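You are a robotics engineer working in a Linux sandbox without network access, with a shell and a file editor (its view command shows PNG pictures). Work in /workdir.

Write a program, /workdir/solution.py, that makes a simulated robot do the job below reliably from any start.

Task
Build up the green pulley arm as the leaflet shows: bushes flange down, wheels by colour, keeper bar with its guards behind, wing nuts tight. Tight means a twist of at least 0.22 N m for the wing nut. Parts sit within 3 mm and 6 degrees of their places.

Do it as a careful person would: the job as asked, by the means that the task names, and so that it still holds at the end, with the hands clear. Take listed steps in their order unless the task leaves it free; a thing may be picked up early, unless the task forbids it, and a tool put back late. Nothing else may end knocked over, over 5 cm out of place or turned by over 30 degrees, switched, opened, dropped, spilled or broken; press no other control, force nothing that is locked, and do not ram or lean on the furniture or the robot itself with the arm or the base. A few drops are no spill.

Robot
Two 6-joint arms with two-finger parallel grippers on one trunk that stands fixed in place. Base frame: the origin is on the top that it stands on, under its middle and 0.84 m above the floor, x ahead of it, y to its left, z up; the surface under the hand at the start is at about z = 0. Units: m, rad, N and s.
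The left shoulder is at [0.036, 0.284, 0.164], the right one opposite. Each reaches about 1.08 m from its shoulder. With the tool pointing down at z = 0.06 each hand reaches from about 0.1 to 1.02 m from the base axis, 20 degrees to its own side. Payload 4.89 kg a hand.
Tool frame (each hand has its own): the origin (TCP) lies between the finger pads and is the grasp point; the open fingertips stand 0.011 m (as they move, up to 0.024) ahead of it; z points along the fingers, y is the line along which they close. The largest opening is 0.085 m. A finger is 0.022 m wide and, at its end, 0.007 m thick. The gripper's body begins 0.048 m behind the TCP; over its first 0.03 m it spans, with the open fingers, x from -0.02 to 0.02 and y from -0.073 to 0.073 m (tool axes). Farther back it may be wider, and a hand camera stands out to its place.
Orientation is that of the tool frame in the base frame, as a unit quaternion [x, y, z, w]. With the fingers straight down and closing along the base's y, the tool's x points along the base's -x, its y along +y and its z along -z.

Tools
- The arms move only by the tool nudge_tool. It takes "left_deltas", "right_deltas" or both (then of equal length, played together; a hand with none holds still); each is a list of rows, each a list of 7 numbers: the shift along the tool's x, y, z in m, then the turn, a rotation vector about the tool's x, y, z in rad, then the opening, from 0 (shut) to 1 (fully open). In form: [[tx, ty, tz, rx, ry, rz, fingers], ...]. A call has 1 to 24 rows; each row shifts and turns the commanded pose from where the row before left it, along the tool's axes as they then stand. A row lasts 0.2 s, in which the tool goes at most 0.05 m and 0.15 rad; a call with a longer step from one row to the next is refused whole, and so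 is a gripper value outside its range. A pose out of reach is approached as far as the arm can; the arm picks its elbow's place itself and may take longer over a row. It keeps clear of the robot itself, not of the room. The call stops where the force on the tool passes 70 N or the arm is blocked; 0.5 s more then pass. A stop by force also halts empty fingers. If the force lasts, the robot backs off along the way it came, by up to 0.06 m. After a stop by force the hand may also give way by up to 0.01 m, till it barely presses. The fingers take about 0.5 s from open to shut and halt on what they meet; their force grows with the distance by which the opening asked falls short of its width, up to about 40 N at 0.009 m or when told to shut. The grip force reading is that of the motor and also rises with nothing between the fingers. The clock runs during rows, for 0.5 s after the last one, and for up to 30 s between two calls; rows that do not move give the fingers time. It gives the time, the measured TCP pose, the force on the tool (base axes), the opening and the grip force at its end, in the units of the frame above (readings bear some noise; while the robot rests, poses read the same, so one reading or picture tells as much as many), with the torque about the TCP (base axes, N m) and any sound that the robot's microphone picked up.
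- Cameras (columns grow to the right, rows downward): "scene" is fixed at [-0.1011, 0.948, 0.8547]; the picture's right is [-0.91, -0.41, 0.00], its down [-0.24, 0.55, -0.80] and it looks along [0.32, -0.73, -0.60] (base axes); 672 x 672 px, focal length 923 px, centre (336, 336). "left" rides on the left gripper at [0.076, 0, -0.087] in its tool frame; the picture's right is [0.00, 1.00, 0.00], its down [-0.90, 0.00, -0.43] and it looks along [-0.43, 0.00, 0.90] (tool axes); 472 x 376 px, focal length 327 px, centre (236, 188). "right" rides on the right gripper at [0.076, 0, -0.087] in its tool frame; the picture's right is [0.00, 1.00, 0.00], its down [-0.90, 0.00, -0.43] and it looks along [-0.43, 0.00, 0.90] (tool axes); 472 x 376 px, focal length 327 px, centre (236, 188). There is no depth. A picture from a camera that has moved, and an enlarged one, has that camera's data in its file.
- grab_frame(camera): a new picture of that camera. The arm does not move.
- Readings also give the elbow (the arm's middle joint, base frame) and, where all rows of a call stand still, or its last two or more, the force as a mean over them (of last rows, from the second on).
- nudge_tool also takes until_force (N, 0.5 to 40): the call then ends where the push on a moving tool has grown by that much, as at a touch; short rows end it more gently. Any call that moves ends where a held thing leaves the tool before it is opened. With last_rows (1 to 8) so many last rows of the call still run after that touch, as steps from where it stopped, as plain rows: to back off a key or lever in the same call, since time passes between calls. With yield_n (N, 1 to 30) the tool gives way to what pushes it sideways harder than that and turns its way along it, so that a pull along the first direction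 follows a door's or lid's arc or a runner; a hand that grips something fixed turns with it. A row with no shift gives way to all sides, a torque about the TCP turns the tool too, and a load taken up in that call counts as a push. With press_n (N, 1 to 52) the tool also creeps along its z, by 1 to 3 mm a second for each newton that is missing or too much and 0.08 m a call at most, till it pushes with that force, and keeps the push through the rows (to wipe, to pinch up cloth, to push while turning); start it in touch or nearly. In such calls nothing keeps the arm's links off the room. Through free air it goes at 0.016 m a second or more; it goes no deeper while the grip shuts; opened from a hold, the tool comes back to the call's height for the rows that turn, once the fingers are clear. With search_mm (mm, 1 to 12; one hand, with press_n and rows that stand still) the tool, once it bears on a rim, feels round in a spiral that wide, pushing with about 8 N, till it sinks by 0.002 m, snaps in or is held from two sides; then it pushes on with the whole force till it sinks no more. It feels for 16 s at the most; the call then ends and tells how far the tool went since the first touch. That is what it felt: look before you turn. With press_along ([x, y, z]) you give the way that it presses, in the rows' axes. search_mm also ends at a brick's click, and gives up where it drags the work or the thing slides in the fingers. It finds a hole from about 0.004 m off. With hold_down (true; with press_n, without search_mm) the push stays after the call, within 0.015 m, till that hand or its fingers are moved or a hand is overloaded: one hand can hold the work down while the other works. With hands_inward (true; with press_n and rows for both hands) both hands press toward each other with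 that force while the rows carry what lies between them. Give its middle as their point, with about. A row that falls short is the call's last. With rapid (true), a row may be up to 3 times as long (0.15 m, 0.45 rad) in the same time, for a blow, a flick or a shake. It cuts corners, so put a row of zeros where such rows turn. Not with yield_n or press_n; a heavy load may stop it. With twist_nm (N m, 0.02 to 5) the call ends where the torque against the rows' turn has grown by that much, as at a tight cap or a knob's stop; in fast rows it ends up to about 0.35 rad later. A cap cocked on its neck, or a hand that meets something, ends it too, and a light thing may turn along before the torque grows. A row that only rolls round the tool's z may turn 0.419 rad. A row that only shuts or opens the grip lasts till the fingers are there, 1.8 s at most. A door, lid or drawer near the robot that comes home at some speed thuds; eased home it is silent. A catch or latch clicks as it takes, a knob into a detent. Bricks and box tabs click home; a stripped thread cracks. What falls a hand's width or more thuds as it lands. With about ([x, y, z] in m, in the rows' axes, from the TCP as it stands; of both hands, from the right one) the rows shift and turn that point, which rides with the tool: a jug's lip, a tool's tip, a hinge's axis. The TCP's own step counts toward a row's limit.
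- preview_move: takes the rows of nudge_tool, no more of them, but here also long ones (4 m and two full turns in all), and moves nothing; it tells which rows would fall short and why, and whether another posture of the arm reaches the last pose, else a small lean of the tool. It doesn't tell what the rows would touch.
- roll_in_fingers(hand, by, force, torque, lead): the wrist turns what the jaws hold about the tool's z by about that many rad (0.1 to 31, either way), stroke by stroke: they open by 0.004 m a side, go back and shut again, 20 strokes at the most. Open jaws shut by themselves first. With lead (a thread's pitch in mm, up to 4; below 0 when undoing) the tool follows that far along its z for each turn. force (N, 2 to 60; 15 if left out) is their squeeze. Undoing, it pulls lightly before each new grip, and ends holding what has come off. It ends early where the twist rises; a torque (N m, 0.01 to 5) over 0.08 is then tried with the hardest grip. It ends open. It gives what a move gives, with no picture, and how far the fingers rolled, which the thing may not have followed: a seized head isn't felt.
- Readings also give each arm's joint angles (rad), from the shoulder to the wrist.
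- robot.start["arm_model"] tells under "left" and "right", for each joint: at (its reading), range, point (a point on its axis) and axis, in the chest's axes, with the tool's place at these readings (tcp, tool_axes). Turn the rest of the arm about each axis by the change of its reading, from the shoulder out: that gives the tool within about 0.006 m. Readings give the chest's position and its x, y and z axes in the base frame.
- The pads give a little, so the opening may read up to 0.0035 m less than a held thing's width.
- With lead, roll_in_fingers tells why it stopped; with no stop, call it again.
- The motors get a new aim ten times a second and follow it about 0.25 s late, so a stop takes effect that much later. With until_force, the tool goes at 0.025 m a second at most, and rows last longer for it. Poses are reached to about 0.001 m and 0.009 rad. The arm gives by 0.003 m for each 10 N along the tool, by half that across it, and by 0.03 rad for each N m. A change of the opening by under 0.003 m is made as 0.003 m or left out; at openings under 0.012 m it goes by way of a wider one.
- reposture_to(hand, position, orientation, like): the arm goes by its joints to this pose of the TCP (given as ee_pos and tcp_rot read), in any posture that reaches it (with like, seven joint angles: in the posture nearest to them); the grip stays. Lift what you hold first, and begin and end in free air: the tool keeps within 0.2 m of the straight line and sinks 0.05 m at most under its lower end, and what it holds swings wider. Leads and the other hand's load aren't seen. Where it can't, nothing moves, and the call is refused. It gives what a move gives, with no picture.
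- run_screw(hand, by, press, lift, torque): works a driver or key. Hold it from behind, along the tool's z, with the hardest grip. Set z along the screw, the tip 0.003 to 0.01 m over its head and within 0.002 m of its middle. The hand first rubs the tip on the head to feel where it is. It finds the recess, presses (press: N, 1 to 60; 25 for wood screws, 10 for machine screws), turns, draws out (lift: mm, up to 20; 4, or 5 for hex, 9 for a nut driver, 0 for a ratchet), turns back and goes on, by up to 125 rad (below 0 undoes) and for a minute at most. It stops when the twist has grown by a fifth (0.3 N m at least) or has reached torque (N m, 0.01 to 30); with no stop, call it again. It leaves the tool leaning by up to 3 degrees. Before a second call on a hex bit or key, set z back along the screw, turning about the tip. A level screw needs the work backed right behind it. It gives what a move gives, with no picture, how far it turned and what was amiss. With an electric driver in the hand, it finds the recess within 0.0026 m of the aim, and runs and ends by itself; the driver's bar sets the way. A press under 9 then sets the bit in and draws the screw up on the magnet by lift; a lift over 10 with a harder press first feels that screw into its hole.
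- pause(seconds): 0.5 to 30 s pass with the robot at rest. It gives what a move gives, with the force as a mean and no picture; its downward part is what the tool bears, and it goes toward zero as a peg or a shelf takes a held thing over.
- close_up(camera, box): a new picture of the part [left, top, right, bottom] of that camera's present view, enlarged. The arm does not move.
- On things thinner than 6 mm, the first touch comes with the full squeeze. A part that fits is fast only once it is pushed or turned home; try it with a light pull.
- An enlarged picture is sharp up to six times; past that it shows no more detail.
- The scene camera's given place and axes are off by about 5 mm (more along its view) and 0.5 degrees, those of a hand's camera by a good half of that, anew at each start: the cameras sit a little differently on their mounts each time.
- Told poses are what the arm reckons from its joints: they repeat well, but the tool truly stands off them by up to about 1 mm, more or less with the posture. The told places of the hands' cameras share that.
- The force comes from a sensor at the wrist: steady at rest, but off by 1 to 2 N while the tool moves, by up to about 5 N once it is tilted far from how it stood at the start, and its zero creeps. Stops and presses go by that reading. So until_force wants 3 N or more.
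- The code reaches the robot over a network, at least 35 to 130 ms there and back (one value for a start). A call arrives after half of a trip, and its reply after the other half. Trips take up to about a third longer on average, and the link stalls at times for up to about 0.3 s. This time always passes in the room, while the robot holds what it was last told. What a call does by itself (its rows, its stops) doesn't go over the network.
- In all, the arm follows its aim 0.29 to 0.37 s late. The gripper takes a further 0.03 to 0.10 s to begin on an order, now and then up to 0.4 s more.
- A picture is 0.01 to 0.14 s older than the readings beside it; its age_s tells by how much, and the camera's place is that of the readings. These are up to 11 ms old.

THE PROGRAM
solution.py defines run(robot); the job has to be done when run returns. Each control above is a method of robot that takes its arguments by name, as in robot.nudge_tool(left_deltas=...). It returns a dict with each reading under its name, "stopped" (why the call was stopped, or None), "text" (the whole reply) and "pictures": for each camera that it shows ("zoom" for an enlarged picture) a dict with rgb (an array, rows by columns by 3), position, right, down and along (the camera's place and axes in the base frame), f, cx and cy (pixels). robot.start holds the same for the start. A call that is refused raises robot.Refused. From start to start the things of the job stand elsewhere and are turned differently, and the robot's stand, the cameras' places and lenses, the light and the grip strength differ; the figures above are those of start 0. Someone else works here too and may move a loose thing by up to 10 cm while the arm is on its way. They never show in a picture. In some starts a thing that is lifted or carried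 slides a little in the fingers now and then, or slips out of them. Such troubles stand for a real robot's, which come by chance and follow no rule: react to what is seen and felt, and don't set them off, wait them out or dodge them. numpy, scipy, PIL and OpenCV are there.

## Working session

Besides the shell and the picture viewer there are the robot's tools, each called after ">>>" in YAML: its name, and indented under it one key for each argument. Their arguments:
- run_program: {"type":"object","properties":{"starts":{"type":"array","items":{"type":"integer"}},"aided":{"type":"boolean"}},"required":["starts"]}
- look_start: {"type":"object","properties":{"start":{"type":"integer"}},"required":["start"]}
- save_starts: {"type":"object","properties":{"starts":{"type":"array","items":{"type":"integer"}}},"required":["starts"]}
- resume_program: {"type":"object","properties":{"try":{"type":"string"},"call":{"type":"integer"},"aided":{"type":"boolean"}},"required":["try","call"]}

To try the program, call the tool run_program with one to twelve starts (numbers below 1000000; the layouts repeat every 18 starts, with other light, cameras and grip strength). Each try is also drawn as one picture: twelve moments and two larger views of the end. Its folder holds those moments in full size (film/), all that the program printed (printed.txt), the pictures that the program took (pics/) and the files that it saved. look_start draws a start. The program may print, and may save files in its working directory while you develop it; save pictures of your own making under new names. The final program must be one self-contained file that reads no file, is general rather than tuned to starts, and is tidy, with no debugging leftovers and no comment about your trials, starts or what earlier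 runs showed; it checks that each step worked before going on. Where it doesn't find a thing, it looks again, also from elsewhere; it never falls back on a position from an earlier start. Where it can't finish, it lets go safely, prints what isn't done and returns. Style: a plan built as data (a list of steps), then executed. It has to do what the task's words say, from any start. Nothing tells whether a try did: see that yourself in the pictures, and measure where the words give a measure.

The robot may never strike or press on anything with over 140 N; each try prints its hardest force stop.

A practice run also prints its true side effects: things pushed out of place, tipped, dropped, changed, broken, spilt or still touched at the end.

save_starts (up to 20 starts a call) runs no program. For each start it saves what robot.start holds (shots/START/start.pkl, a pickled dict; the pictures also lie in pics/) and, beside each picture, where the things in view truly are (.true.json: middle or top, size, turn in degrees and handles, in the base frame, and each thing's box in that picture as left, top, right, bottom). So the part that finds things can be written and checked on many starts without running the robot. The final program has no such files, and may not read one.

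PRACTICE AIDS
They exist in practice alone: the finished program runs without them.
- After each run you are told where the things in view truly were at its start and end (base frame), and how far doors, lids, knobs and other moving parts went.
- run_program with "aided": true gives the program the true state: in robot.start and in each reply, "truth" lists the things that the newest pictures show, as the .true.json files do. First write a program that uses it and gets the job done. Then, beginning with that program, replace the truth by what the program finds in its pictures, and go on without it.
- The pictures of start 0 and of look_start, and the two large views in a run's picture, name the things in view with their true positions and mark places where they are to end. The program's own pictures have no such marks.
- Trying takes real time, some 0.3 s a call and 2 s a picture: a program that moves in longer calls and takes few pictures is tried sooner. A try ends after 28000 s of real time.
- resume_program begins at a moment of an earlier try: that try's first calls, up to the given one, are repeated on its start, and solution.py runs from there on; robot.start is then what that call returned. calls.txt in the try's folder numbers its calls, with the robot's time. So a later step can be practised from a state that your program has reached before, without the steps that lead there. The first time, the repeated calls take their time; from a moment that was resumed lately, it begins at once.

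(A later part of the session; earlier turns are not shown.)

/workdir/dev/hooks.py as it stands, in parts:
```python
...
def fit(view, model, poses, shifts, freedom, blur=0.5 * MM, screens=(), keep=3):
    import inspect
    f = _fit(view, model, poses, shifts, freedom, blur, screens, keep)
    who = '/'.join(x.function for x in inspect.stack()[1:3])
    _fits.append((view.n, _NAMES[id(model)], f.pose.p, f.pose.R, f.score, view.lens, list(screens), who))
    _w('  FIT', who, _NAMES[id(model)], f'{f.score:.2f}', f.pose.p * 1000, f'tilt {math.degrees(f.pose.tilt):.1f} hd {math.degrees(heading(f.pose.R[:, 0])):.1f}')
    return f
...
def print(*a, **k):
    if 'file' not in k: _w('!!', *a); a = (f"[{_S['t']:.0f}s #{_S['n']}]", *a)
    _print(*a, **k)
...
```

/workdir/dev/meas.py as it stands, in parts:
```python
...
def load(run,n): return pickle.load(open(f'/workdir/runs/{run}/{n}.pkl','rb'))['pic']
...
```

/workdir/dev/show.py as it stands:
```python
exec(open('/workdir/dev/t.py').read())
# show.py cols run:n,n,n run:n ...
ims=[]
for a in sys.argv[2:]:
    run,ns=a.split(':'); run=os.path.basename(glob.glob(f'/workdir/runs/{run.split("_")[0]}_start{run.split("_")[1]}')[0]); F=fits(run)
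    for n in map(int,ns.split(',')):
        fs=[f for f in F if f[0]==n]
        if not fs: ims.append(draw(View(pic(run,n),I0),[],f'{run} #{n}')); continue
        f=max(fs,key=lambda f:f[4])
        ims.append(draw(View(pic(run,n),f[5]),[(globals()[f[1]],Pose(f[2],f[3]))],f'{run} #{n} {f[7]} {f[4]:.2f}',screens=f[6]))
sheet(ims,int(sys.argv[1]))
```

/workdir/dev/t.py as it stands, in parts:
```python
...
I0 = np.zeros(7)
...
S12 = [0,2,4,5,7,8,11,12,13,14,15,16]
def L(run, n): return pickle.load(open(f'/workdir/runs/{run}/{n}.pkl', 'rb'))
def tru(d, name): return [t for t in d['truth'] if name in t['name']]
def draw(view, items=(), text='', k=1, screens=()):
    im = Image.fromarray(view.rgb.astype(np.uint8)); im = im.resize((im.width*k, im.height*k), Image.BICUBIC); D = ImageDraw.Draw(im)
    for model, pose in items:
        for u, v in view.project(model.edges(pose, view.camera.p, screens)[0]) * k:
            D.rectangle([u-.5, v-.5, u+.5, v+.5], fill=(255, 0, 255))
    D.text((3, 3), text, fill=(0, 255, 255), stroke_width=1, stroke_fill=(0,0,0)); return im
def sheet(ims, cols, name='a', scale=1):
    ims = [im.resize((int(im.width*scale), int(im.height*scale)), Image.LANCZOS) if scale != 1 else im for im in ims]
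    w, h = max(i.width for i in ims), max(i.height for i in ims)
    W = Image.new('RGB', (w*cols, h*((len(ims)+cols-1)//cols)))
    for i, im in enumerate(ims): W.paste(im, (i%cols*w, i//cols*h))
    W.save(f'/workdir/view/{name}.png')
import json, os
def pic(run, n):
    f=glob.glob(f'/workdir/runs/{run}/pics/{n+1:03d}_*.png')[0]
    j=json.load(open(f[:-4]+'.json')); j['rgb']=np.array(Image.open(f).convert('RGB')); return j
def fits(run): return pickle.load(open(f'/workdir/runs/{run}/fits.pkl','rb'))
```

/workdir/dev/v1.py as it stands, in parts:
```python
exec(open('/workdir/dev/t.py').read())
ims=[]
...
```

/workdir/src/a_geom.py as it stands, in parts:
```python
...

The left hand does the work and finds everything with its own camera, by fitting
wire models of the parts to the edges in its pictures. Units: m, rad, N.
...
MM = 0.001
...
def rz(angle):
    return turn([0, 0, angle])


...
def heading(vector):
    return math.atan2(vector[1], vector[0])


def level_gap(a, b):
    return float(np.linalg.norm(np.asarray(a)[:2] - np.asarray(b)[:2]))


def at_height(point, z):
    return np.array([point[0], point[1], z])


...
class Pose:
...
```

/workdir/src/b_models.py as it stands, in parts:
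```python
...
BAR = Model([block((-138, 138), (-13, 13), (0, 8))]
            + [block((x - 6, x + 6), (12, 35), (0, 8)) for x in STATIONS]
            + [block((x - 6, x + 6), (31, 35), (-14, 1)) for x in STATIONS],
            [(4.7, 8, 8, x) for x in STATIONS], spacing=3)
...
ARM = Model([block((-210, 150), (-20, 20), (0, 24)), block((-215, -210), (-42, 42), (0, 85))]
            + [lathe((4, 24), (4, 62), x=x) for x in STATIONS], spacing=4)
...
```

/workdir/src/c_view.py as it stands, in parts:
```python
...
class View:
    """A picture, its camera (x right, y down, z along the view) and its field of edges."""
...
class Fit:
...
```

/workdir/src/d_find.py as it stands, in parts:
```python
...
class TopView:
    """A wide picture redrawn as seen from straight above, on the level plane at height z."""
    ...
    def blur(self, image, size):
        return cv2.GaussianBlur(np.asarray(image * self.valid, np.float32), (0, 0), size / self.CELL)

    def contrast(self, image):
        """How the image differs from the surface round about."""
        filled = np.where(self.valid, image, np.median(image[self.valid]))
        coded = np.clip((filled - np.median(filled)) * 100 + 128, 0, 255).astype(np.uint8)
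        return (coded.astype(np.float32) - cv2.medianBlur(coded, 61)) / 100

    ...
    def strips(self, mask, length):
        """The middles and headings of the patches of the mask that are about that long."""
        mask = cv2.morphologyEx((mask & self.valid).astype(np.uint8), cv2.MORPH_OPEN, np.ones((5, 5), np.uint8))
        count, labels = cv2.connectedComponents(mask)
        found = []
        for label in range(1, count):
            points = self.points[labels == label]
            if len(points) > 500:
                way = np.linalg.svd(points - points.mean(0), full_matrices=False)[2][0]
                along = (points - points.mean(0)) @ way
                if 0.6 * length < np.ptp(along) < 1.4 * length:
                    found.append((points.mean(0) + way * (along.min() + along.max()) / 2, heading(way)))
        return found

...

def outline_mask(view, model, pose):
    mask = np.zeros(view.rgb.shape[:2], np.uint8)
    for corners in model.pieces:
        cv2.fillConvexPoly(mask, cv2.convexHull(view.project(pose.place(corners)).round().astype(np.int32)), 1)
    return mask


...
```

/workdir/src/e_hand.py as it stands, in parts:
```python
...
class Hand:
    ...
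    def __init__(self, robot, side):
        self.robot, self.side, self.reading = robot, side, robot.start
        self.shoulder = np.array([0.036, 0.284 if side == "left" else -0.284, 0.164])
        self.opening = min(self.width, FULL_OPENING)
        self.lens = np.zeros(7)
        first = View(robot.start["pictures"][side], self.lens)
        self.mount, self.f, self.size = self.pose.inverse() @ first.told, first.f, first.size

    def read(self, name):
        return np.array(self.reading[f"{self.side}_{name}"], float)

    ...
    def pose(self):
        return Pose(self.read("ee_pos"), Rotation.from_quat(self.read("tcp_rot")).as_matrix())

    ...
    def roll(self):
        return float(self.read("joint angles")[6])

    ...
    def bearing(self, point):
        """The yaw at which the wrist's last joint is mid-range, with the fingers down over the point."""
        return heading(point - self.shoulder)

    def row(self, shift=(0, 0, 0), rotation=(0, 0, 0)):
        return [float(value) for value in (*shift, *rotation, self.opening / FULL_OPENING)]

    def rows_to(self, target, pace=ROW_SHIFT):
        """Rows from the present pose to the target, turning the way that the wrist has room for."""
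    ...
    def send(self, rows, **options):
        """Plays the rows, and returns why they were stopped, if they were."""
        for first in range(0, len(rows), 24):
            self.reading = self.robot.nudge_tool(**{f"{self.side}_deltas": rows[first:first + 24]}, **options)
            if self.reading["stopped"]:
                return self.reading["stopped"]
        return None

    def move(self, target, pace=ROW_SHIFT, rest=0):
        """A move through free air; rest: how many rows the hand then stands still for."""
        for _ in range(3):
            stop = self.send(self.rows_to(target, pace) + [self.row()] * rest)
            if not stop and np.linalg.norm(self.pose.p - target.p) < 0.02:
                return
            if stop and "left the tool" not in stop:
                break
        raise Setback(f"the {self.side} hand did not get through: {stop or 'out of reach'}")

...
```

View /workdir/start0/pics/000_scene.png

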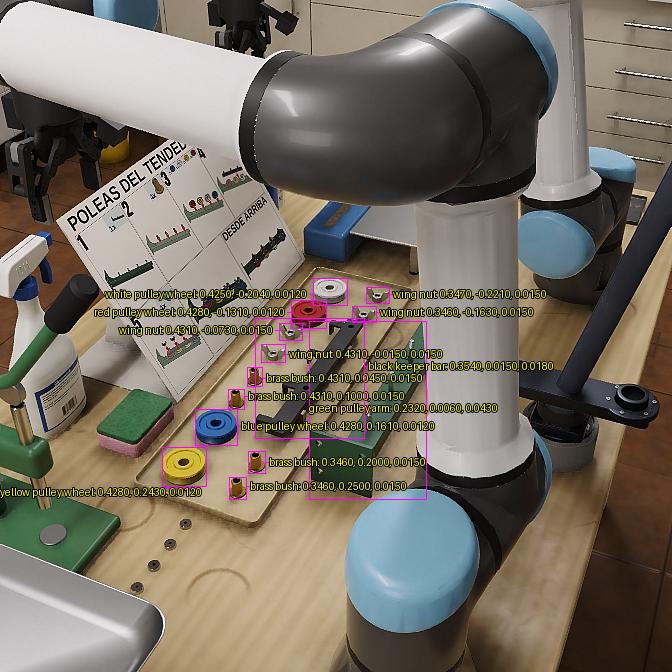

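```bash
cd /workdir && python3 dev/show.py 3 014_16:5,35 014_7:5; ls runs/014_start16/film; cat runs/014_start16/printed.txt | head -20; python3 - <<'E'
import pickle,numpy as np
s=pickle.load(open('/workdir/shots/16/start.pkl','rb')) if __import__('os').path.exists('/workdir/shots/16/start.pkl') else None
import pprint
pprint.pprint(s['arm_model']['left'])
E
```

```text
00_0s.png
01_19s.png
02_33s.png
03_52s.png
04_69s.png
05_88s.png
06_100s.png
07_124s.png
08_148s.png
09_175s.png
10_196s.png
11_222s.png
[19s #18] calibrate the camera: the left hand did not get through: stopped in row 3 (left hand): the arm was blocked (forearm on something outside); the commanded pose is now the measured one
[21s #19] calibrate the camera: the left hand did not get through: stopped in row 3 (left hand): the arm was blocked (forearm on something outside); the commanded pose is now the measured one
[69s #57] fit the bush on stud 1: the stud was not found
[104s #80] fit the bush on stud 1: the stud was not found
[139s #103] fit the bush on stud 1: the stud was not found
[173s #126] fit the bush on stud 1: the stud was not found
[200s #150] fit the bush on stud 1: the fingers met something on their way down to the bush
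[219s #171] fit the bush on stud 1: the fingers met something on their way down to the bush
[222s #173] Not done: fit the bush on stud 1; fit the bush on stud 2; take the hand away
time 221.9 cpu 13
{'at': [0.23806, 0.07191, 0.0, 1.47061, 1.54147, 1.57045, 0.23824],
 'axis': [[0.0, 0.0, -1.0],
          [0.2359, 0.9718, 0.0],
          [0.0, 0.0, 0.0],
          [0.2359, 0.9718, 0.0],
          [-0.2359, -0.9718, 0.0],
          [0.9718, -0.2359, -0.0009],
          [0.001, 0.0001, 1.0]],
 'point': [[0.06, 0.42, 0.0],
           [0.0275, 0.2859, 0.0],
           [0.0275, 0.2859, 0.0],
           [0.088, 0.406, 0.4239],
           [0.4688, 0.3136, 0.435],
           [0.4388, 0.1902, 0.435],
           [0.5359, 0.1666, 0.335]],
 'range': [[-2.96706, 2.96706],
           [-1.65806, 1.95477],
           [0.0, 0.0],
           [0.03491, 2.86234],
           [-1.15192, 4.76475],
           [-2.96706, 2.96706],
           [-3.05433, 3.05433]],
 'slides': [False, False, False, False, False, False, False],
 'tcp': [0.5358, 0.1666, 0.1929],
 'tool_axes': [[-1.0, -0.0001, 0.001],
               [-0.0001, 1.0, -0.0001],
               [-0.001, -0.0001, -1.0]]}Traceback (most recent call last):
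  File "/workdir/dev/show.py", line 10, in <module>
    ims.append(draw(View(pic(run,n),f[5]),[(globals()[f[1]],Pose(f[2],f[3]))],f'{run} #{n} {f[7]} {f[4]:.2f}',screens=f[6]))
                         ~~~^^^^^^^
  File "<string>", line 24, in pic
IndexError: list index out of range
```

View /workdir/view/a.png

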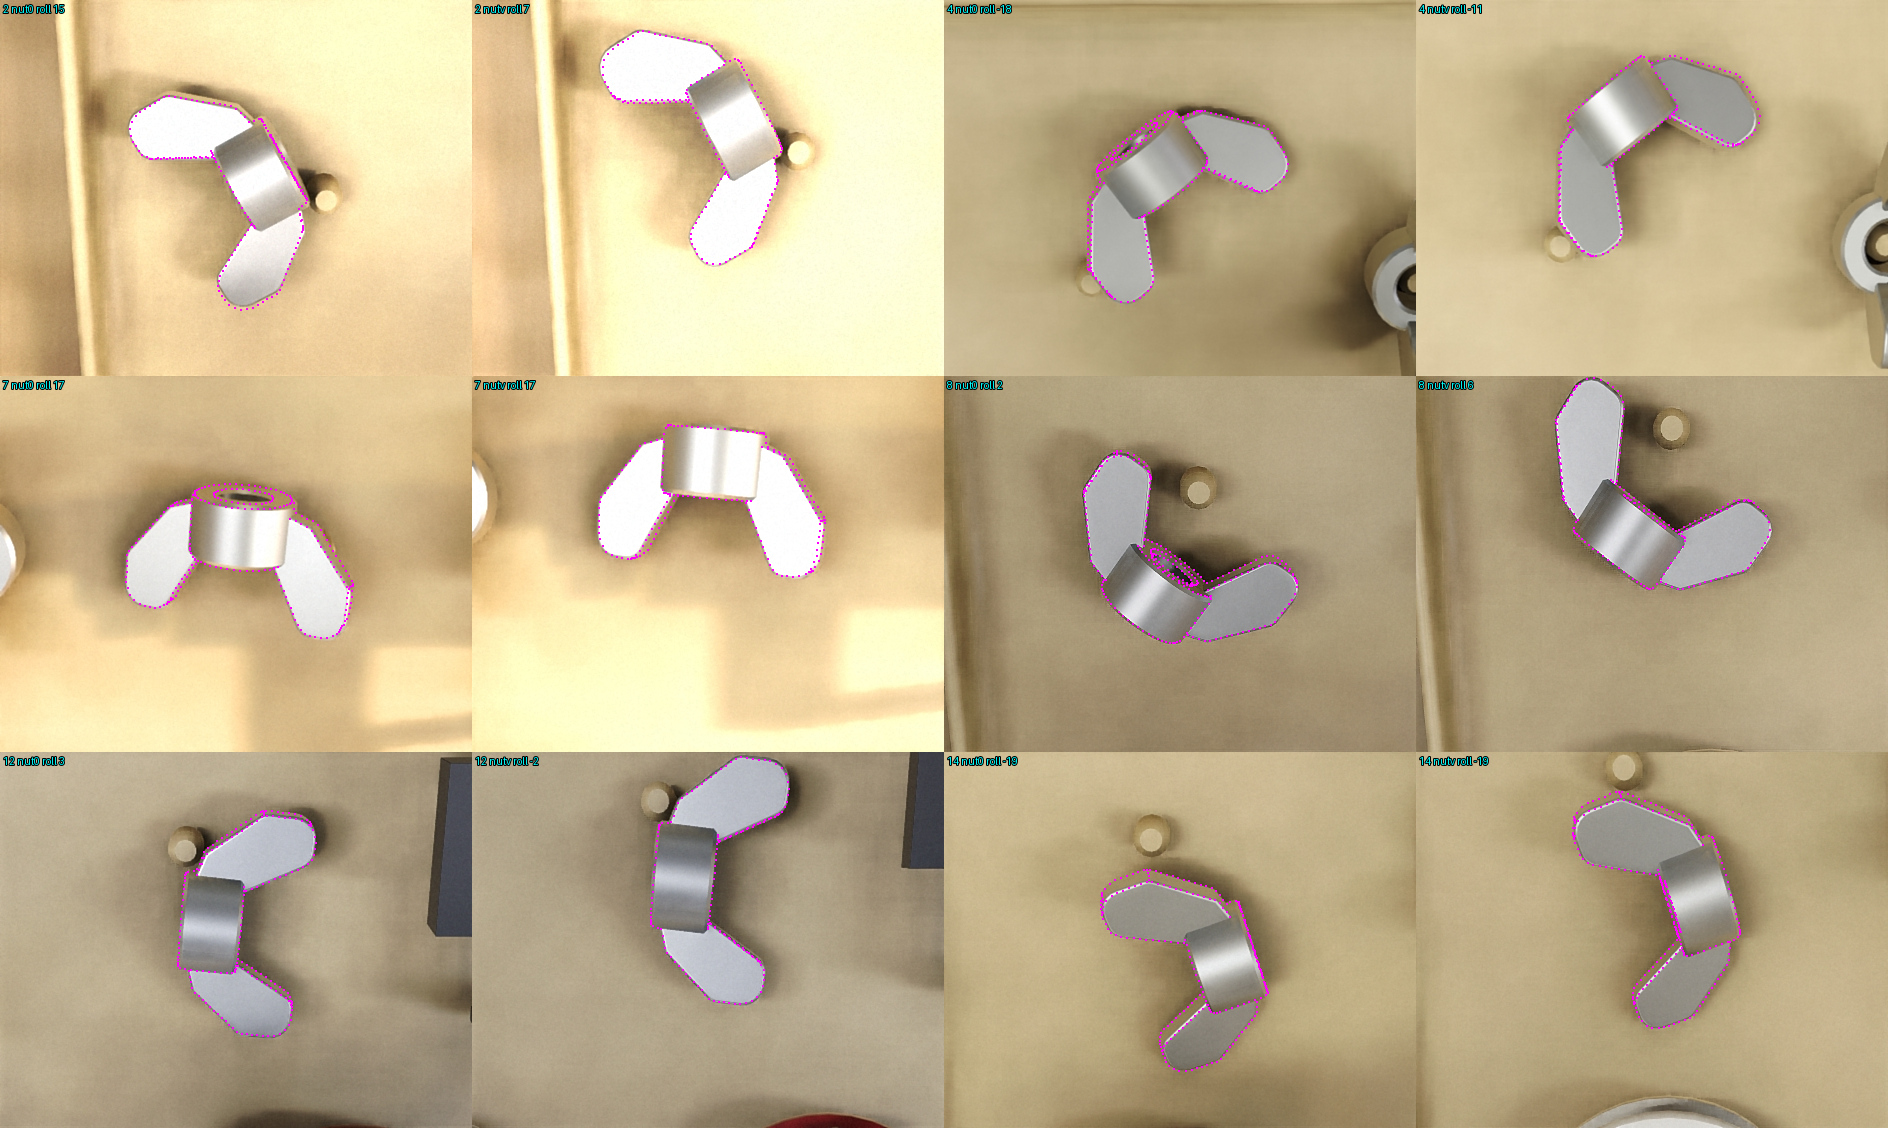

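View /workdir/runs/014_start16/film.png

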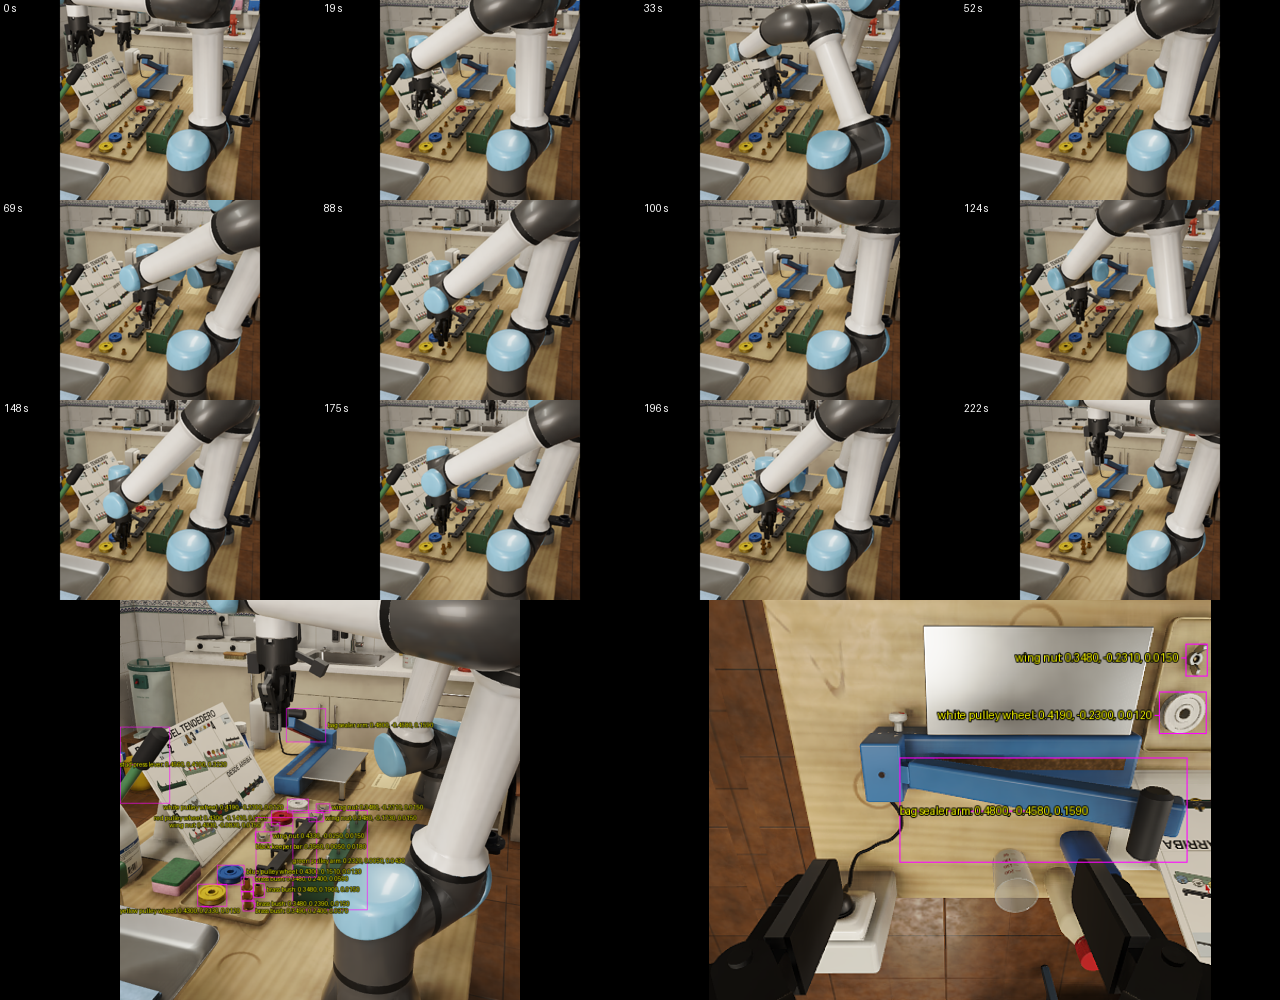

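View /workdir/runs/014_start16/film/01_19s.png

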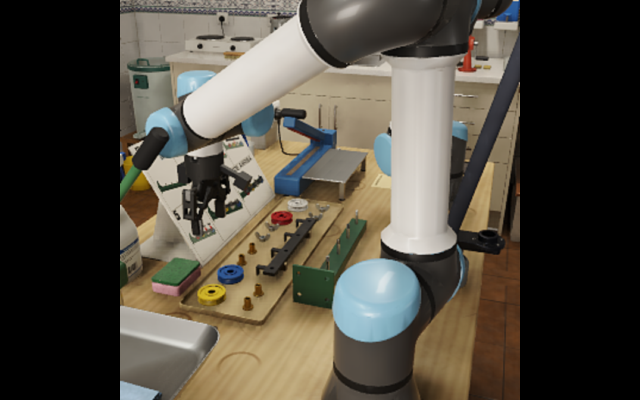

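```bash
cd /workdir && cat view/truths.txt | cut -c1-260 | head -60; python3 - <<'E'
import json,glob
for s in range(18):
    f=f'/workdir/shots/{s}/pics/000_scene.true.json'
    fs=glob.glob(f'/workdir/shots/{s}/**/*scene*.true.json',recursive=True)
    j=json.load(open(fs[0]))
    if isinstance(j,dict): j=j.get('things',j)
    for t in j:
        if 'stud press' in t['name'] or 'yellow' in t['name']: print(s,{k:v for k,v in t.items() if k!='box'})
E
```

```text
START 0 L [0.5759, 0.1945, 0.3463] R [0.6481, -0.3636, 0.287] f 326.9 326.9
    green pulley arm   [0.232, 0.006, 0.043] -90.0 0 [0.0, 0.085] 
    brass bush         [0.346, 0.25, 0.015] -90.0 0 [0.004, 0.026] 
    red pulley wheel   [0.428, -0.131, 0.012] -90.0 0 [0.004, 0.02] 
    brass bush         [0.346, 0.2, 0.015] -90.0 0 [0.004, 0.026] 
    yellow pulley whee [0.428, 0.243, 0.012] -90.0 0 [0.004, 0.02] 
    brass bush         [0.431, 0.1, 0.015] -90.0 0 [0.004, 0.026] 
    white pulley wheel [0.425, -0.204, 0.012] -100.0 0 [0.004, 0.02] 
    brass bush         [0.431, 0.045, 0.015] -90.0 0 [0.004, 0.026] 
    blue pulley wheel  [0.428, 0.161, 0.012] -90.0 0 [0.004, 0.02] 
    black keeper bar   [0.354, 0.015, 0.018] -90.0 0 [0.007, 0.029] 
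    wing nut           [0.431, -0.015, 0.015] -180.0 0 [0.004, 0.025] 
    wing nut           [0.431, -0.073, 0.015] -180.0 0 [0.004, 0.025] 
    wing nut           [0.346, -0.163, 0.015] -180.0 0 [0.004, 0.025] 
    wing nut           [0.347, -0.221, 0.015] -180.0 0 [0.004, 0.025] 
START 1 L [0.5213, 0.2082, 0.2655] R [0.5871, -0.2046, 0.2709] f 326.9 326.9
    green pulley arm   [0.232, 0.055, 0.043] -90.0 0 [0.0, 0.085] 
    brass bush         [0.348, 0.29, 0.015] -90.0 0 [0.004, 0.026] 
    red pulley wheel   [0.43, -0.091, 0.012] -90.0 0 [0.004, 0.02] 
    brass bush         [0.348, 0.24, 0.015] -90.0 0 [0.004, 0.026] 
    yellow pulley whee [0.43, 0.283, 0.012] -90.0 0 [0.004, 0.02] 
    brass bush         [0.433, 0.14, 0.015] -90.0 0 [0.004, 0.026] 
    white pulley wheel [0.43, -0.173, 0.012] -90.0 0 [0.004, 0.02] 
    brass bush         [0.433, 0.085, 0.015] -90.0 0 [0.004, 0.026] 
    blue pulley wheel  [0.43, 0.201, 0.012] -90.0 0 [0.004, 0.02] 
    black keeper bar   [0.356, 0.055, 0.018] -90.0 0 [0.007, 0.029] 
    wing nut           [0.433, 0.025, 0.015] 180.0 0 [0.004, 0.025] 
    wing nut           [0.433, -0.033, 0.015] 180.0 0 [0.004, 0.025] 
    wing nut           [0.334, -0.136, 0.013] 148.0 90 [0.004, 0.021] 
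    wing nut           [0.348, -0.181, 0.015] 180.0 0 [0.004, 0.025] 
   OTHER {'name': 'spray bottle trigger', 'centre': [0.65, 0.233, 0.225], 'handles': [[0.65, 0.226, 0.22]], 'moves': 'turns', 'axis': [1.0, 0.0, 0.0], 'pivot': [0.65, 0.237, 0.248], 'now': -0.0, 'shut_open': [0.0, 20.0]}
START 2 L [0.4894, 0.2745, 0.3468] R [0.5588, -0.2192, 0.2531] f 326.9 326.9
    green pulley arm   [0.232, 0.055, 0.043] -90.0 0 [0.0, 0.085] 
    brass bush         [0.348, 0.29, 0.015] -90.0 0 [0.004, 0.026] 
    red pulley wheel   [0.43, -0.091, 0.012] -90.0 0 [0.004, 0.02] 
    brass bush         [0.348, 0.24, 0.015] -90.0 0 [0.004, 0.026] 
    yellow pulley whee [0.43, 0.283, 0.012] -90.0 0 [0.004, 0.02] 
    brass bush         [0.433, 0.14, 0.015] -90.0 0 [0.004, 0.026] 
    white pulley wheel [0.43, -0.173, 0.012] -90.0 0 [0.004, 0.02] 
    brass bush         [0.433, 0.085, 0.015] -90.0 0 [0.004, 0.026] 
    blue pulley wheel  [0.43, 0.201, 0.012] -90.0 0 [0.004, 0.02] 
    black keeper bar   [0.356, 0.055, 0.018] -90.0 0 [0.007, 0.029] 
    wing nut           [0.433, 0.025, 0.015] 180.0 0 [0.004, 0.025] 
    wing nut           [0.433, -0.033, 0.015] 180.0 0 [0.004, 0.025] 
    wing nut           [0.348, -0.123, 0.015] 180.0 0 [0.004, 0.025] 
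    wing nut           [0.346, -0.197, 0.013] 29.0 90 [0.004, 0.021] 
START 3 L [0.5454, 0.2535, 0.3355] R [0.5286, -0.1885, 0.2841] f 326.9 326.9
    green pulley arm   [0.232, 0.055, 0.043] -90.0 0 [0.0, 0.085] 
    brass bush         [0.348, 0.29, 0.015] -90.0 0 [0.004, 0.026] 
    red pulley wheel   [0.43, -0.091, 0.012] -90.0 0 [0.004, 0.02] 
    brass bush         [0.348, 0.24, 0.015] -90.0 0 [0.004, 0.026] 
    yellow pulley whee [0.43, 0.283, 0.012] -90.0 0 [0.004, 0.02] 
    brass bush         [0.433, 0.14, 0.015] -90.0 0 [0.004, 0.026] 
    white pulley wheel [0.43, -0.173, 0.012] -90.0 0 [0.004, 0.02] 
    brass bush         [0.433, 0.085, 0.015] -90.0 0 [0.004, 0.026] 
    blue pulley wheel  [0.43, 0.201, 0.012] -90.0 0 [0.004, 0.02] 
    black keeper bar   [0.356, 0.055, 0.018] -90.0 0 [0.007, 0.029] 
    wing nut           [0.433, 0.025, 0.015] 180.0 0 [0.004, 0.025] 
    wing nut           [0.433, -0.033, 0.015] 180.0 0 [0.004, 0.025] 
    wing nut           [0.348, -0.123, 0.015] 180.0 0 [0.004, 0.025] 
0 {'name': 'yellow pulley wheel', 'centre': [0.428, 0.243, 0.012], 'size': [0.056, 0.056, 0.016], 'yaw': -90.0, 'tilt': 0, 'foot_top_z': [0.004, 0.02]}
1 {'name': 'yellow pulley wheel', 'centre': [0.43, 0.283, 0.012], 'size': [0.056, 0.056, 0.016], 'yaw': -90.0, 'tilt': 0, 'foot_top_z': [0.004, 0.02]}
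2 {'name': 'yellow pulley wheel', 'centre': [0.43, 0.283, 0.012], 'size': [0.056, 0.056, 0.016], 'yaw': -90.0, 'tilt': 0, 'foot_top_z': [0.004, 0.02]}
3 {'name': 'yellow pulley wheel', 'centre': [0.43, 0.283, 0.012], 'size': [0.056, 0.056, 0.016], 'yaw': -90.0, 'tilt': 0, 'foot_top_z': [0.004, 0.02]}
4 {'name': 'yellow pulley wheel', 'centre': [0.43, 0.283, 0.012], 'size': [0.056, 0.056, 0.016], 'yaw': -90.0, 'tilt': 0, 'foot_top_z': [0.004, 0.02]}
5 {'name': 'yellow pulley wheel', 'centre': [0.43, 0.233, 0.012], 'size': [0.056, 0.056, 0.016], 'yaw': -90.0, 'tilt': 0, 'foot_top_z': [0.004, 0.02]}
6 {'name': 'yellow pulley wheel', 'centre': [0.43, 0.233, 0.012], 'size': [0.056, 0.056, 0.016], 'yaw': -90.0, 'tilt': 0, 'foot_top_z': [0.004, 0.02]}
7 {'name': 'yellow pulley wheel', 'centre': [0.43, 0.233, 0.012], 'size': [0.056, 0.056, 0.016], 'yaw': -90.0, 'tilt': 0, 'foot_top_z': [0.004, 0.02]}
8 {'name': 'yellow pulley wheel', 'centre': [0.38, 0.233, 0.012], 'size': [0.056, 0.056, 0.016], 'yaw': -90.0, 'tilt': 0, 'foot_top_z': [0.004, 0.02]}
9 {'name': 'yellow pulley wheel', 'centre': [0.43, 0.283, 0.012], 'size': [0.056, 0.056, 0.016], 'yaw': -90.0, 'tilt': 0, 'foot_top_z': [0.004, 0.02]}
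10 {'name': 'yellow pulley wheel', 'centre': [0.43, 0.233, 0.012], 'size': [0.056, 0.056, 0.016], 'yaw': -90.0, 'tilt': 0, 'foot_top_z': [0.004, 0.02]}
11 {'name': 'yellow pulley wheel', 'centre': [0.43, 0.183, 0.012], 'size': [0.056, 0.056, 0.016], 'yaw': -90.0, 'tilt': 0, 'foot_top_z': [0.004, 0.02]}
12 {'name': 'yellow pulley wheel', 'centre': [0.43, 0.183, 0.012], 'size': [0.056, 0.056, 0.016], 'yaw': -90.0, 'tilt': 0, 'foot_top_z': [0.004, 0.02]}
13 {'name': 'yellow pulley wheel', 'centre': [0.38, 0.233, 0.012], 'size': [0.056, 0.056, 0.016], 'yaw': -90.0, 'tilt': 0, 'foot_top_z': [0.004, 0.02]}
14 {'name': 'yellow pulley wheel', 'centre': [0.43, 0.333, 0.012], 'size': [0.056, 0.056, 0.016], 'yaw': -90.0, 'tilt': 0, 'foot_top_z': [0.004, 0.02]}
14 {'name': 'stud press lever', 'centre': [0.456, 0.51, 0.322], 'handles': [[0.4, 0.51, 0.38]], 'moves': 'turns', 'axis': [0.0, -1.0, 0.0], 'pivot': [0.6, 0.51, 0.215], 'now': -0.0, 'shut_open': [0.0, 38.0]}
15 {'name': 'yellow pulley wheel', 'centre': [0.38, 0.233, 0.012], 'size': [0.056, 0.056, 0.016], 'yaw': -90.0, 'tilt': 0, 'foot_top_z': [0.004, 0.02]}
16 {'name': 'yellow pulley wheel', 'centre': [0.43, 0.233, 0.012], 'size': [0.056, 0.056, 0.016], 'yaw': -90.0, 'tilt': 0, 'foot_top_z': [0.004, 0.02]}
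17 {'name': 'yellow pulley wheel', 'centre': [0.43, 0.233, 0.012], 'size': [0.056, 0.056, 0.016], 'yaw': -90.0, 'tilt': 0, 'foot_top_z': [0.004, 0.02]}
```

```bash
cd /workdir && head -24 runs/014_start16/calls.txt | cut -c1-150; ls runs/014_start16/pics/*.png | sed -n 4,20p; python3 - <<'E'
import pickle,pprint
s=pickle.load(open('/workdir/shots/16/start.pkl','rb'))
pprint.pprint(s['arm_model']['right'],width=200,compact=True)
print([k for k in s])
E
```

```text
1 1.6 s nudge_tool
2 3.5 s nudge_tool
3 4.7 s nudge_tool
4 7.1 s nudge_tool
5 7.2 s grab_frame
6 9.9 s nudge_tool
7 10.0 s close_up
8 10.1 s close_up
9 10.2 s close_up
10 12.8 s nudge_tool
11 12.9 s grab_frame
12 13.2 s close_up
13 13.3 s close_up
14 13.4 s close_up
15 13.8 s close_up
16 16.8 s nudge_tool
17 16.9 s close_up
18 18.9 s nudge_tool
19 20.8 s nudge_tool
20 23.3 s nudge_tool
21 23.4 s close_up
22 25.1 s nudge_tool
23 25.1 s close_up
24 28.7 s nudge_tool
runs/014_start16/pics/006_left.png
runs/014_start16/pics/008_zoom.png
runs/014_start16/pics/009_zoom.png
runs/014_start16/pics/010_zoom.png
runs/014_start16/pics/013_left.png
runs/014_start16/pics/014_zoom.png
runs/014_start16/pics/015_zoom.png
runs/014_start16/pics/016_zoom.png
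runs/014_start16/pics/017_zoom.png
runs/014_start16/pics/019_zoom.png
runs/014_start16/pics/024_zoom.png
runs/014_start16/pics/027_zoom.png
runs/014_start16/pics/029_zoom.png
runs/014_start16/pics/032_zoom.png
runs/014_start16/pics/034_zoom.png
runs/014_start16/pics/037_zoom.png
runs/014_start16/pics/039_zoom.png
{'at': [-0.22969, 0.18029, 0.0, 1.60623, 1.78687, 1.5708, -0.23003],
 'axis': [[0.0, 0.0, 1.0], [0.2277, 0.9737, 0.0], [0.0, 0.0, 0.0], [0.2277, 0.9737, 0.0], [-0.2277, -0.9737, 0.0], [-0.9737, 0.2277, -0.0003], [0.0003, 0.0, -1.0]],
 'point': [[0.06, -0.42, 0.0], [0.0914, -0.2856, 0.0], [0.0914, -0.2856, 0.0], [0.1358, -0.4305, 0.4181], [0.5087, -0.5177, 0.3342], [0.5376, -0.3941, 0.3342], [0.635, -0.4169, 0.2342]],
 'range': [[-2.96706, 2.96706], [-1.65806, 1.95477], [0.0, 0.0], [0.03491, 2.86234], [-1.15192, 4.76475], [-2.96706, 2.96706], [-3.05433, 3.05433]],
 'slides': [False, False, False, False, False, False, False],
 'tcp': [0.635, -0.4169, 0.0922],
 'tool_axes': [[-1.0, -0.0002, -0.0003], [-0.0002, 1.0, 0.0], [0.0003, 0.0, -1.0]]}
['stopped', 'text', 'time_s', 'left_ee_pos', 'left_tcp_rot', 'left_contact_force', 'left_torque', 'left_width', 'left_grip_force', 'left_joint angles', 'left_elbow', 'right_ee_pos', 'right_tcp_rot', 'right_contact_force', 'right_torque', 'right_width', 'right_grip_force', 'right_joint angles', 'right_elbow', 'chest position', 'chest axes', 'pictures', 'arm_model']
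```

View /workdir/runs/014_start16/pics/006_left.png

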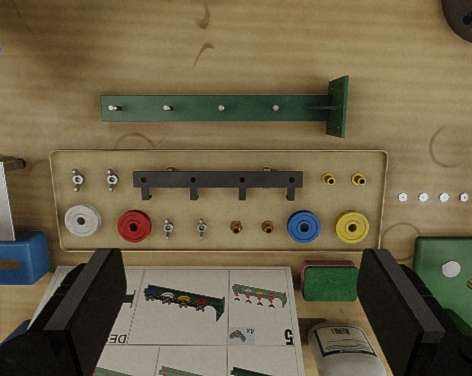

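```bash
cd /workdir && python3 - <<'E'
import re
def sub(f, a, b, cnt=1):
    s=open(f).read()
    assert a in s, (f,a)
    open(f,'w').write(s.replace(a,b) if cnt==0 else s.replace(a,b,cnt))
sub('src/a_geom.py','The left hand does','The right hand does')
# hand
sub('src/e_hand.py','''        self.shoulder = np.array([0.036, 0.284 if side == "left" else -0.284, 0.164])
''','''        self.sense = 1 if side == "left" else -1
        model = robot.start["arm_model"][side]
        self.swivel = np.add(model["point"][0], robot.start["chest position"])  # on the first joint's axis
        self.offset = np.subtract(model["tcp"], model["point"][0]) @ model["axis"][1]  # of the tool, to the left
''')
sub('src/e_hand.py','''        return float(self.read("joint angles")[6])''','''        """The wrist's last joint, counted as the yaw is."""
        return self.sense * float(self.read("joint angles")[6])''')
sub('src/e_hand.py','''        return heading(point - self.shoulder)''','''        return heading(point - self.swivel) - math.asin(np.clip(self.offset / level_gap(point, self.swivel), -1, 1))''')
sub('src/e_hand.py','''        for _ in range(3):
            stop = self.send(self.rows_to(target, pace) + [self.row()] * rest)
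            if not stop and np.linalg.norm(self.pose.p - target.p) < 0.02:
                return
            if stop and "left the tool" not in stop:
                break
''','''        start = self.pose
        for _ in range(3):
            stop = self.send(self.rows_to(target, pace) + [self.row()] * rest)
            if not stop and np.linalg.norm(self.pose.p - target.p) < 0.02:
                return
            if stop and "left the tool" not in stop:
                self.send(self.rows_to(start, pace)[:2])
                break
''')
# strips
sub('src/d_find.py','''"""The middles and headings of the patches of the mask that are about that long."""''','''"""The middles, headings and lengths of the patches of the mask that may be part of a thing that long."""''')
sub('src/d_find.py','''                if 0.6 * length < np.ptp(along) < 1.4 * length:
                    found.append((points.mean(0) + way * (along.min() + along.max()) / 2, heading(way)))''','''                if 0.4 * length < np.ptp(along) < 1.4 * length:
                    found.append((points.mean(0) + way * (along.min() + along.max()) / 2, heading(way), np.ptp(along)))''')
sub('src/d_find.py','''def outline_mask(''','''def recognise_strip(top, mask, model, floor):
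    """A long thing that lies level at that height, by the patches of its colour."""
    low, high = model.corners[:, 0].min(), model.corners[:, 0].max()
    best = Fit(None, 0.0)
    for centre, angle, length in top.strips(mask, high - low):
        slack = abs(high - low - length) / 2 + 0.025
        shifts = np.mgrid[-slack:slack:1.5 * MM, -0.02:0.02:1.5 * MM, 0:1].reshape(3, -1).T @ rz(angle).T
        attitudes = [rz(angle + flip + 0.015 * k) for flip in (0, math.pi) for k in range(-4, 5)]
        poses = [Pose(at_height(centre, floor) - R[:, 0] * (low + high) / 2, R) for R in attitudes]
        found = fit(top.view, model, poses, shifts, [0.01, 0.01, 0.002, 0, 0, 0.05], 1.2 * MM, keep=6)
        best = max(best, found, key=lambda one: one.score)
    return best


def outline_mask(''')
E
cat > dev/t_patch.py <<'E'
def pic(run, n):
    calls=[l.split() for l in open(f'/workdir/runs/{run}/calls.txt')]
    ks=[int(c[0]) for c in calls if c[-1] in('grab_frame','close_up')]
    fs=[f for f in sorted(glob.glob(f'/workdir/runs/{run}/pics/*.png'),key=lambda f:int(os.path.basename(f).split('_')[0])) if not os.path.basename(f).startswith('000')]
    f=fs[ks.index(n)]
    j=json.load(open(f[:-4]+'.json')); j['rgb']=np.array(Image.open(f).convert('RGB')); return j
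E
python3 - <<'E'
s=open('/workdir/dev/t.py').read()
a=s.index('def pic(run, n):'); b=s.index('def fits(run)')
open('/workdir/dev/t.py','w').write(s[:a]+open('/workdir/dev/t_patch.py').read()+s[b:])
E
rm dev/t_patch.py
cat > dev/v8.py <<'E'
exec(open('/workdir/dev/t.py').read())
ims=[]
for run,n in [('014_start16',5),('014_start16',35),('014_start7',5),('014_start13',5)]:
    v=View(pic(run,n),I0); top=TopView(v,0.018,())
    t=time.time(); f=recognise_strip(top,top.red<-0.2,ARM,0); print(run,n,f.score,f.pose.p,time.time()-t,[(c[0],c[2]) for c in top.strips(top.red<-0.2,0.365)])
    dark = (top.contrast(top.bright) < -0.35) & (np.abs(top.red) < 0.17) & (np.abs(top.blue) < 0.25)
    g=recognise_strip(top,dark,BAR,0.021); print('  bar',g.score,g.pose and g.pose.p)
    ims.append(Image.fromarray(np.dstack([(top.red<-0.2)&top.valid,(top.red<-0.12)&top.valid,dark&top.valid]).astype(np.uint8)*255))
for s in S12:
    d=L(f'012_start{s}','survey'); v=View(d['pic'] if 'pic' in d else d['pictures']['left'] if 'pictures' in d else d,I0); top=TopView(v,0.018,())
    f=recognise_strip(top,top.red<-0.2,ARM,0)
    dark = (top.contrast(top.bright) < -0.35) & (np.abs(top.red) < 0.17) & (np.abs(top.blue) < 0.25)
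    g=recognise_strip(top,dark,BAR,0.021); print(s,round(f.score,2),f.pose and f.pose.p,'  bar',round(g.score,2),g.pose and g.pose.p, tru(d,'keeper')[0]['centre'])
sheet(ims,2)
E
head -14 dev/v1.py; python3 dev/v8.py
```

```text
exec(open('/workdir/dev/t.py').read())
ims=[]
for s in S12:
    r=f'012_start{s}'; out=f'{s:2d}'
    for n,model,name,dz in (('cal0',WHEEL,'blue',.008),('bush',BUSH,'bush',.011),('nut1',NUT,'wing',.011),('stud0',STUD,'green pul',0),('stud3',STUD,'green pul',0)):
        d=L(r,n); v=View(d['pic'],CAL[s])
        c=min([np.array(t['centre']) for t in tru(d,name)],key=lambda c:np.linalg.norm(v.project(c)-v.size/2))-dz*UP
        if n=='stud0': c=at_height(c+[0,.0875,0],.062)
        if n=='stud3': c=at_height(c+[0,-.1525,0],.062)
        f=fit(v,model,[Pose(c,rz(0))],level_grid(.015,.0008),[.01,.01,.004 if dz else 0,0,0,.2*(model is NUT)])
        out+=f' | {n} {f.score:.2f} {((f.pose.p-c)*1000).round(1)}'
        if s in(0,13) and n in('bush','nut1','stud0'): ims.append(draw(v,[(model,f.pose)],n,3).crop((400,200,1000,950)))
    print(out)
sheet(ims,3)
014_start16 5 0.8147911959636023 [ 0.236 -0.022 -0.   ] 1.8981857299804688 [(array([0.236, 0.067, 0.018]), np.float64(0.2490384244347774)), (array([0.521, 0.408, 0.018]), np.float64(0.16412021746809488))]
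  bar 0.7985463132944899 [0.349 0.01  0.022]
014_start16 35 0.7956393120849371 [ 0.236 -0.022  0.   ] 1.9128296375274658 [(array([0.236, 0.066, 0.018]), np.float64(0.24752869262474841)), (array([0.521, 0.41 , 0.018]), np.float64(0.1672080306528738))]
  bar 0.7936858287716306 [0.349 0.01  0.022]
014_start7 5 0.7899041495921364 [ 0.233 -0.027  0.002] 0.5454466342926025 [(array([0.233, 0.032, 0.018]), np.float64(0.3015051163922736))]
  bar 0.7661375293822025 [0.346 0.004 0.024]
014_start13 5 0.807643455468517 [ 0.18  -0.028 -0.001] 1.2663764953613281 [(array([0.179, 0.014, 0.018]), np.float64(0.38430631751385363)), (array([0.502, 0.39 , 0.018]), np.float64(0.21704002900767716))]
  bar 0.7965285510694661 [0.293 0.004 0.02 ]
0 0.83 [ 0.232 -0.028 -0.004]   bar 0.8 [0.344 0.014 0.019] [0.354, 0.015, 0.018]
2 0.81 [ 0.232  0.023 -0.001]   bar 0.72 [0.343 0.055 0.021] [0.356, 0.055, 0.018]
4 0.82 [ 0.232  0.02  -0.001]   bar 0.78 [0.345 0.052 0.02 ] [0.356, 0.055, 0.018]
5 0.83 [ 0.231 -0.027 -0.   ]   bar 0.76 [0.344 0.004 0.021] [0.356, 0.005, 0.018]
7 0.77 [ 0.233 -0.027  0.002]   bar 0.8 [0.346 0.004 0.024] [0.356, 0.005, 0.018]
8 0.82 [ 0.182 -0.03   0.003]   bar 0.78 [0.296 0.002 0.024] [0.306, 0.005, 0.018]
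11 0.79 [ 0.232 -0.076 -0.002]   bar 0.78 [ 0.345 -0.043  0.02 ] [0.356, -0.045, 0.018]
12 0.84 [ 0.229 -0.078 -0.002]   bar 0.78 [ 0.342 -0.046  0.02 ] [0.356, -0.045, 0.018]
13 0.69 [ 0.179 -0.028 -0.001]   bar 0.77 [0.293 0.004 0.02 ] [0.306, 0.005, 0.018]
14 0.59 [ 0.236  0.155 -0.001]   bar 0.77 [0.348 0.106 0.021] [0.356, 0.105, 0.018]
15 0.74 [ 0.181 -0.029 -0.001]   bar 0.77 [0.294 0.004 0.021] [0.306, 0.005, 0.018]
16 0.81 [ 0.236 -0.022 -0.   ]   bar 0.79 [0.349 0.01  0.022] [0.356, 0.005, 0.018]
```

```bash
cd /workdir && cat > dev/v9.py <<'E'
exec(open('/workdir/dev/t.py').read())
ims=[]
for v in [View(pic('014_start16',5),I0),View(L('012_start14','survey')['pic'],I0),View(L('012_start13','survey')['pic'],I0)]:
    top=TopView(v,0.018,())
    f=recognise_strip(top,top.red<-0.2,ARM,0)
    print([(c[0],c[1],c[2]) for c in top.strips(top.red<-0.2,0.365)])
    ims.append(draw(v,[(ARM,f.pose)],f'{f.score:.2f}'))
    r=top.blur(top.red,3*MM)
    ims.append(Image.fromarray(np.dstack([(top.red<-0.2)&top.valid,(r<-0.1)&top.valid,(r<-0.05)&top.valid]).astype(np.uint8)*255))
sheet(ims,2)
E
python3 dev/v9.py
```

```text
[(array([0.236, 0.067, 0.018]), -1.5688004072850101, np.float64(0.2490384244347774)), (array([0.521, 0.408, 0.018]), 0.5996131419436566, np.float64(0.16412021746809488))]
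[(array([0.234, 0.143, 0.018]), 1.5873239244457147, np.float64(0.36994121356604587)), (array([ 0.499, -0.294,  0.018]), 1.6449333099154038, np.float64(0.194924848951294))]
[(array([0.18 , 0.015, 0.018]), 1.577157127580533, np.float64(0.3873165697102231)), (array([0.516, 0.37 , 0.018]), 0.46882325928679647, np.float64(0.18786191354754866))]
```

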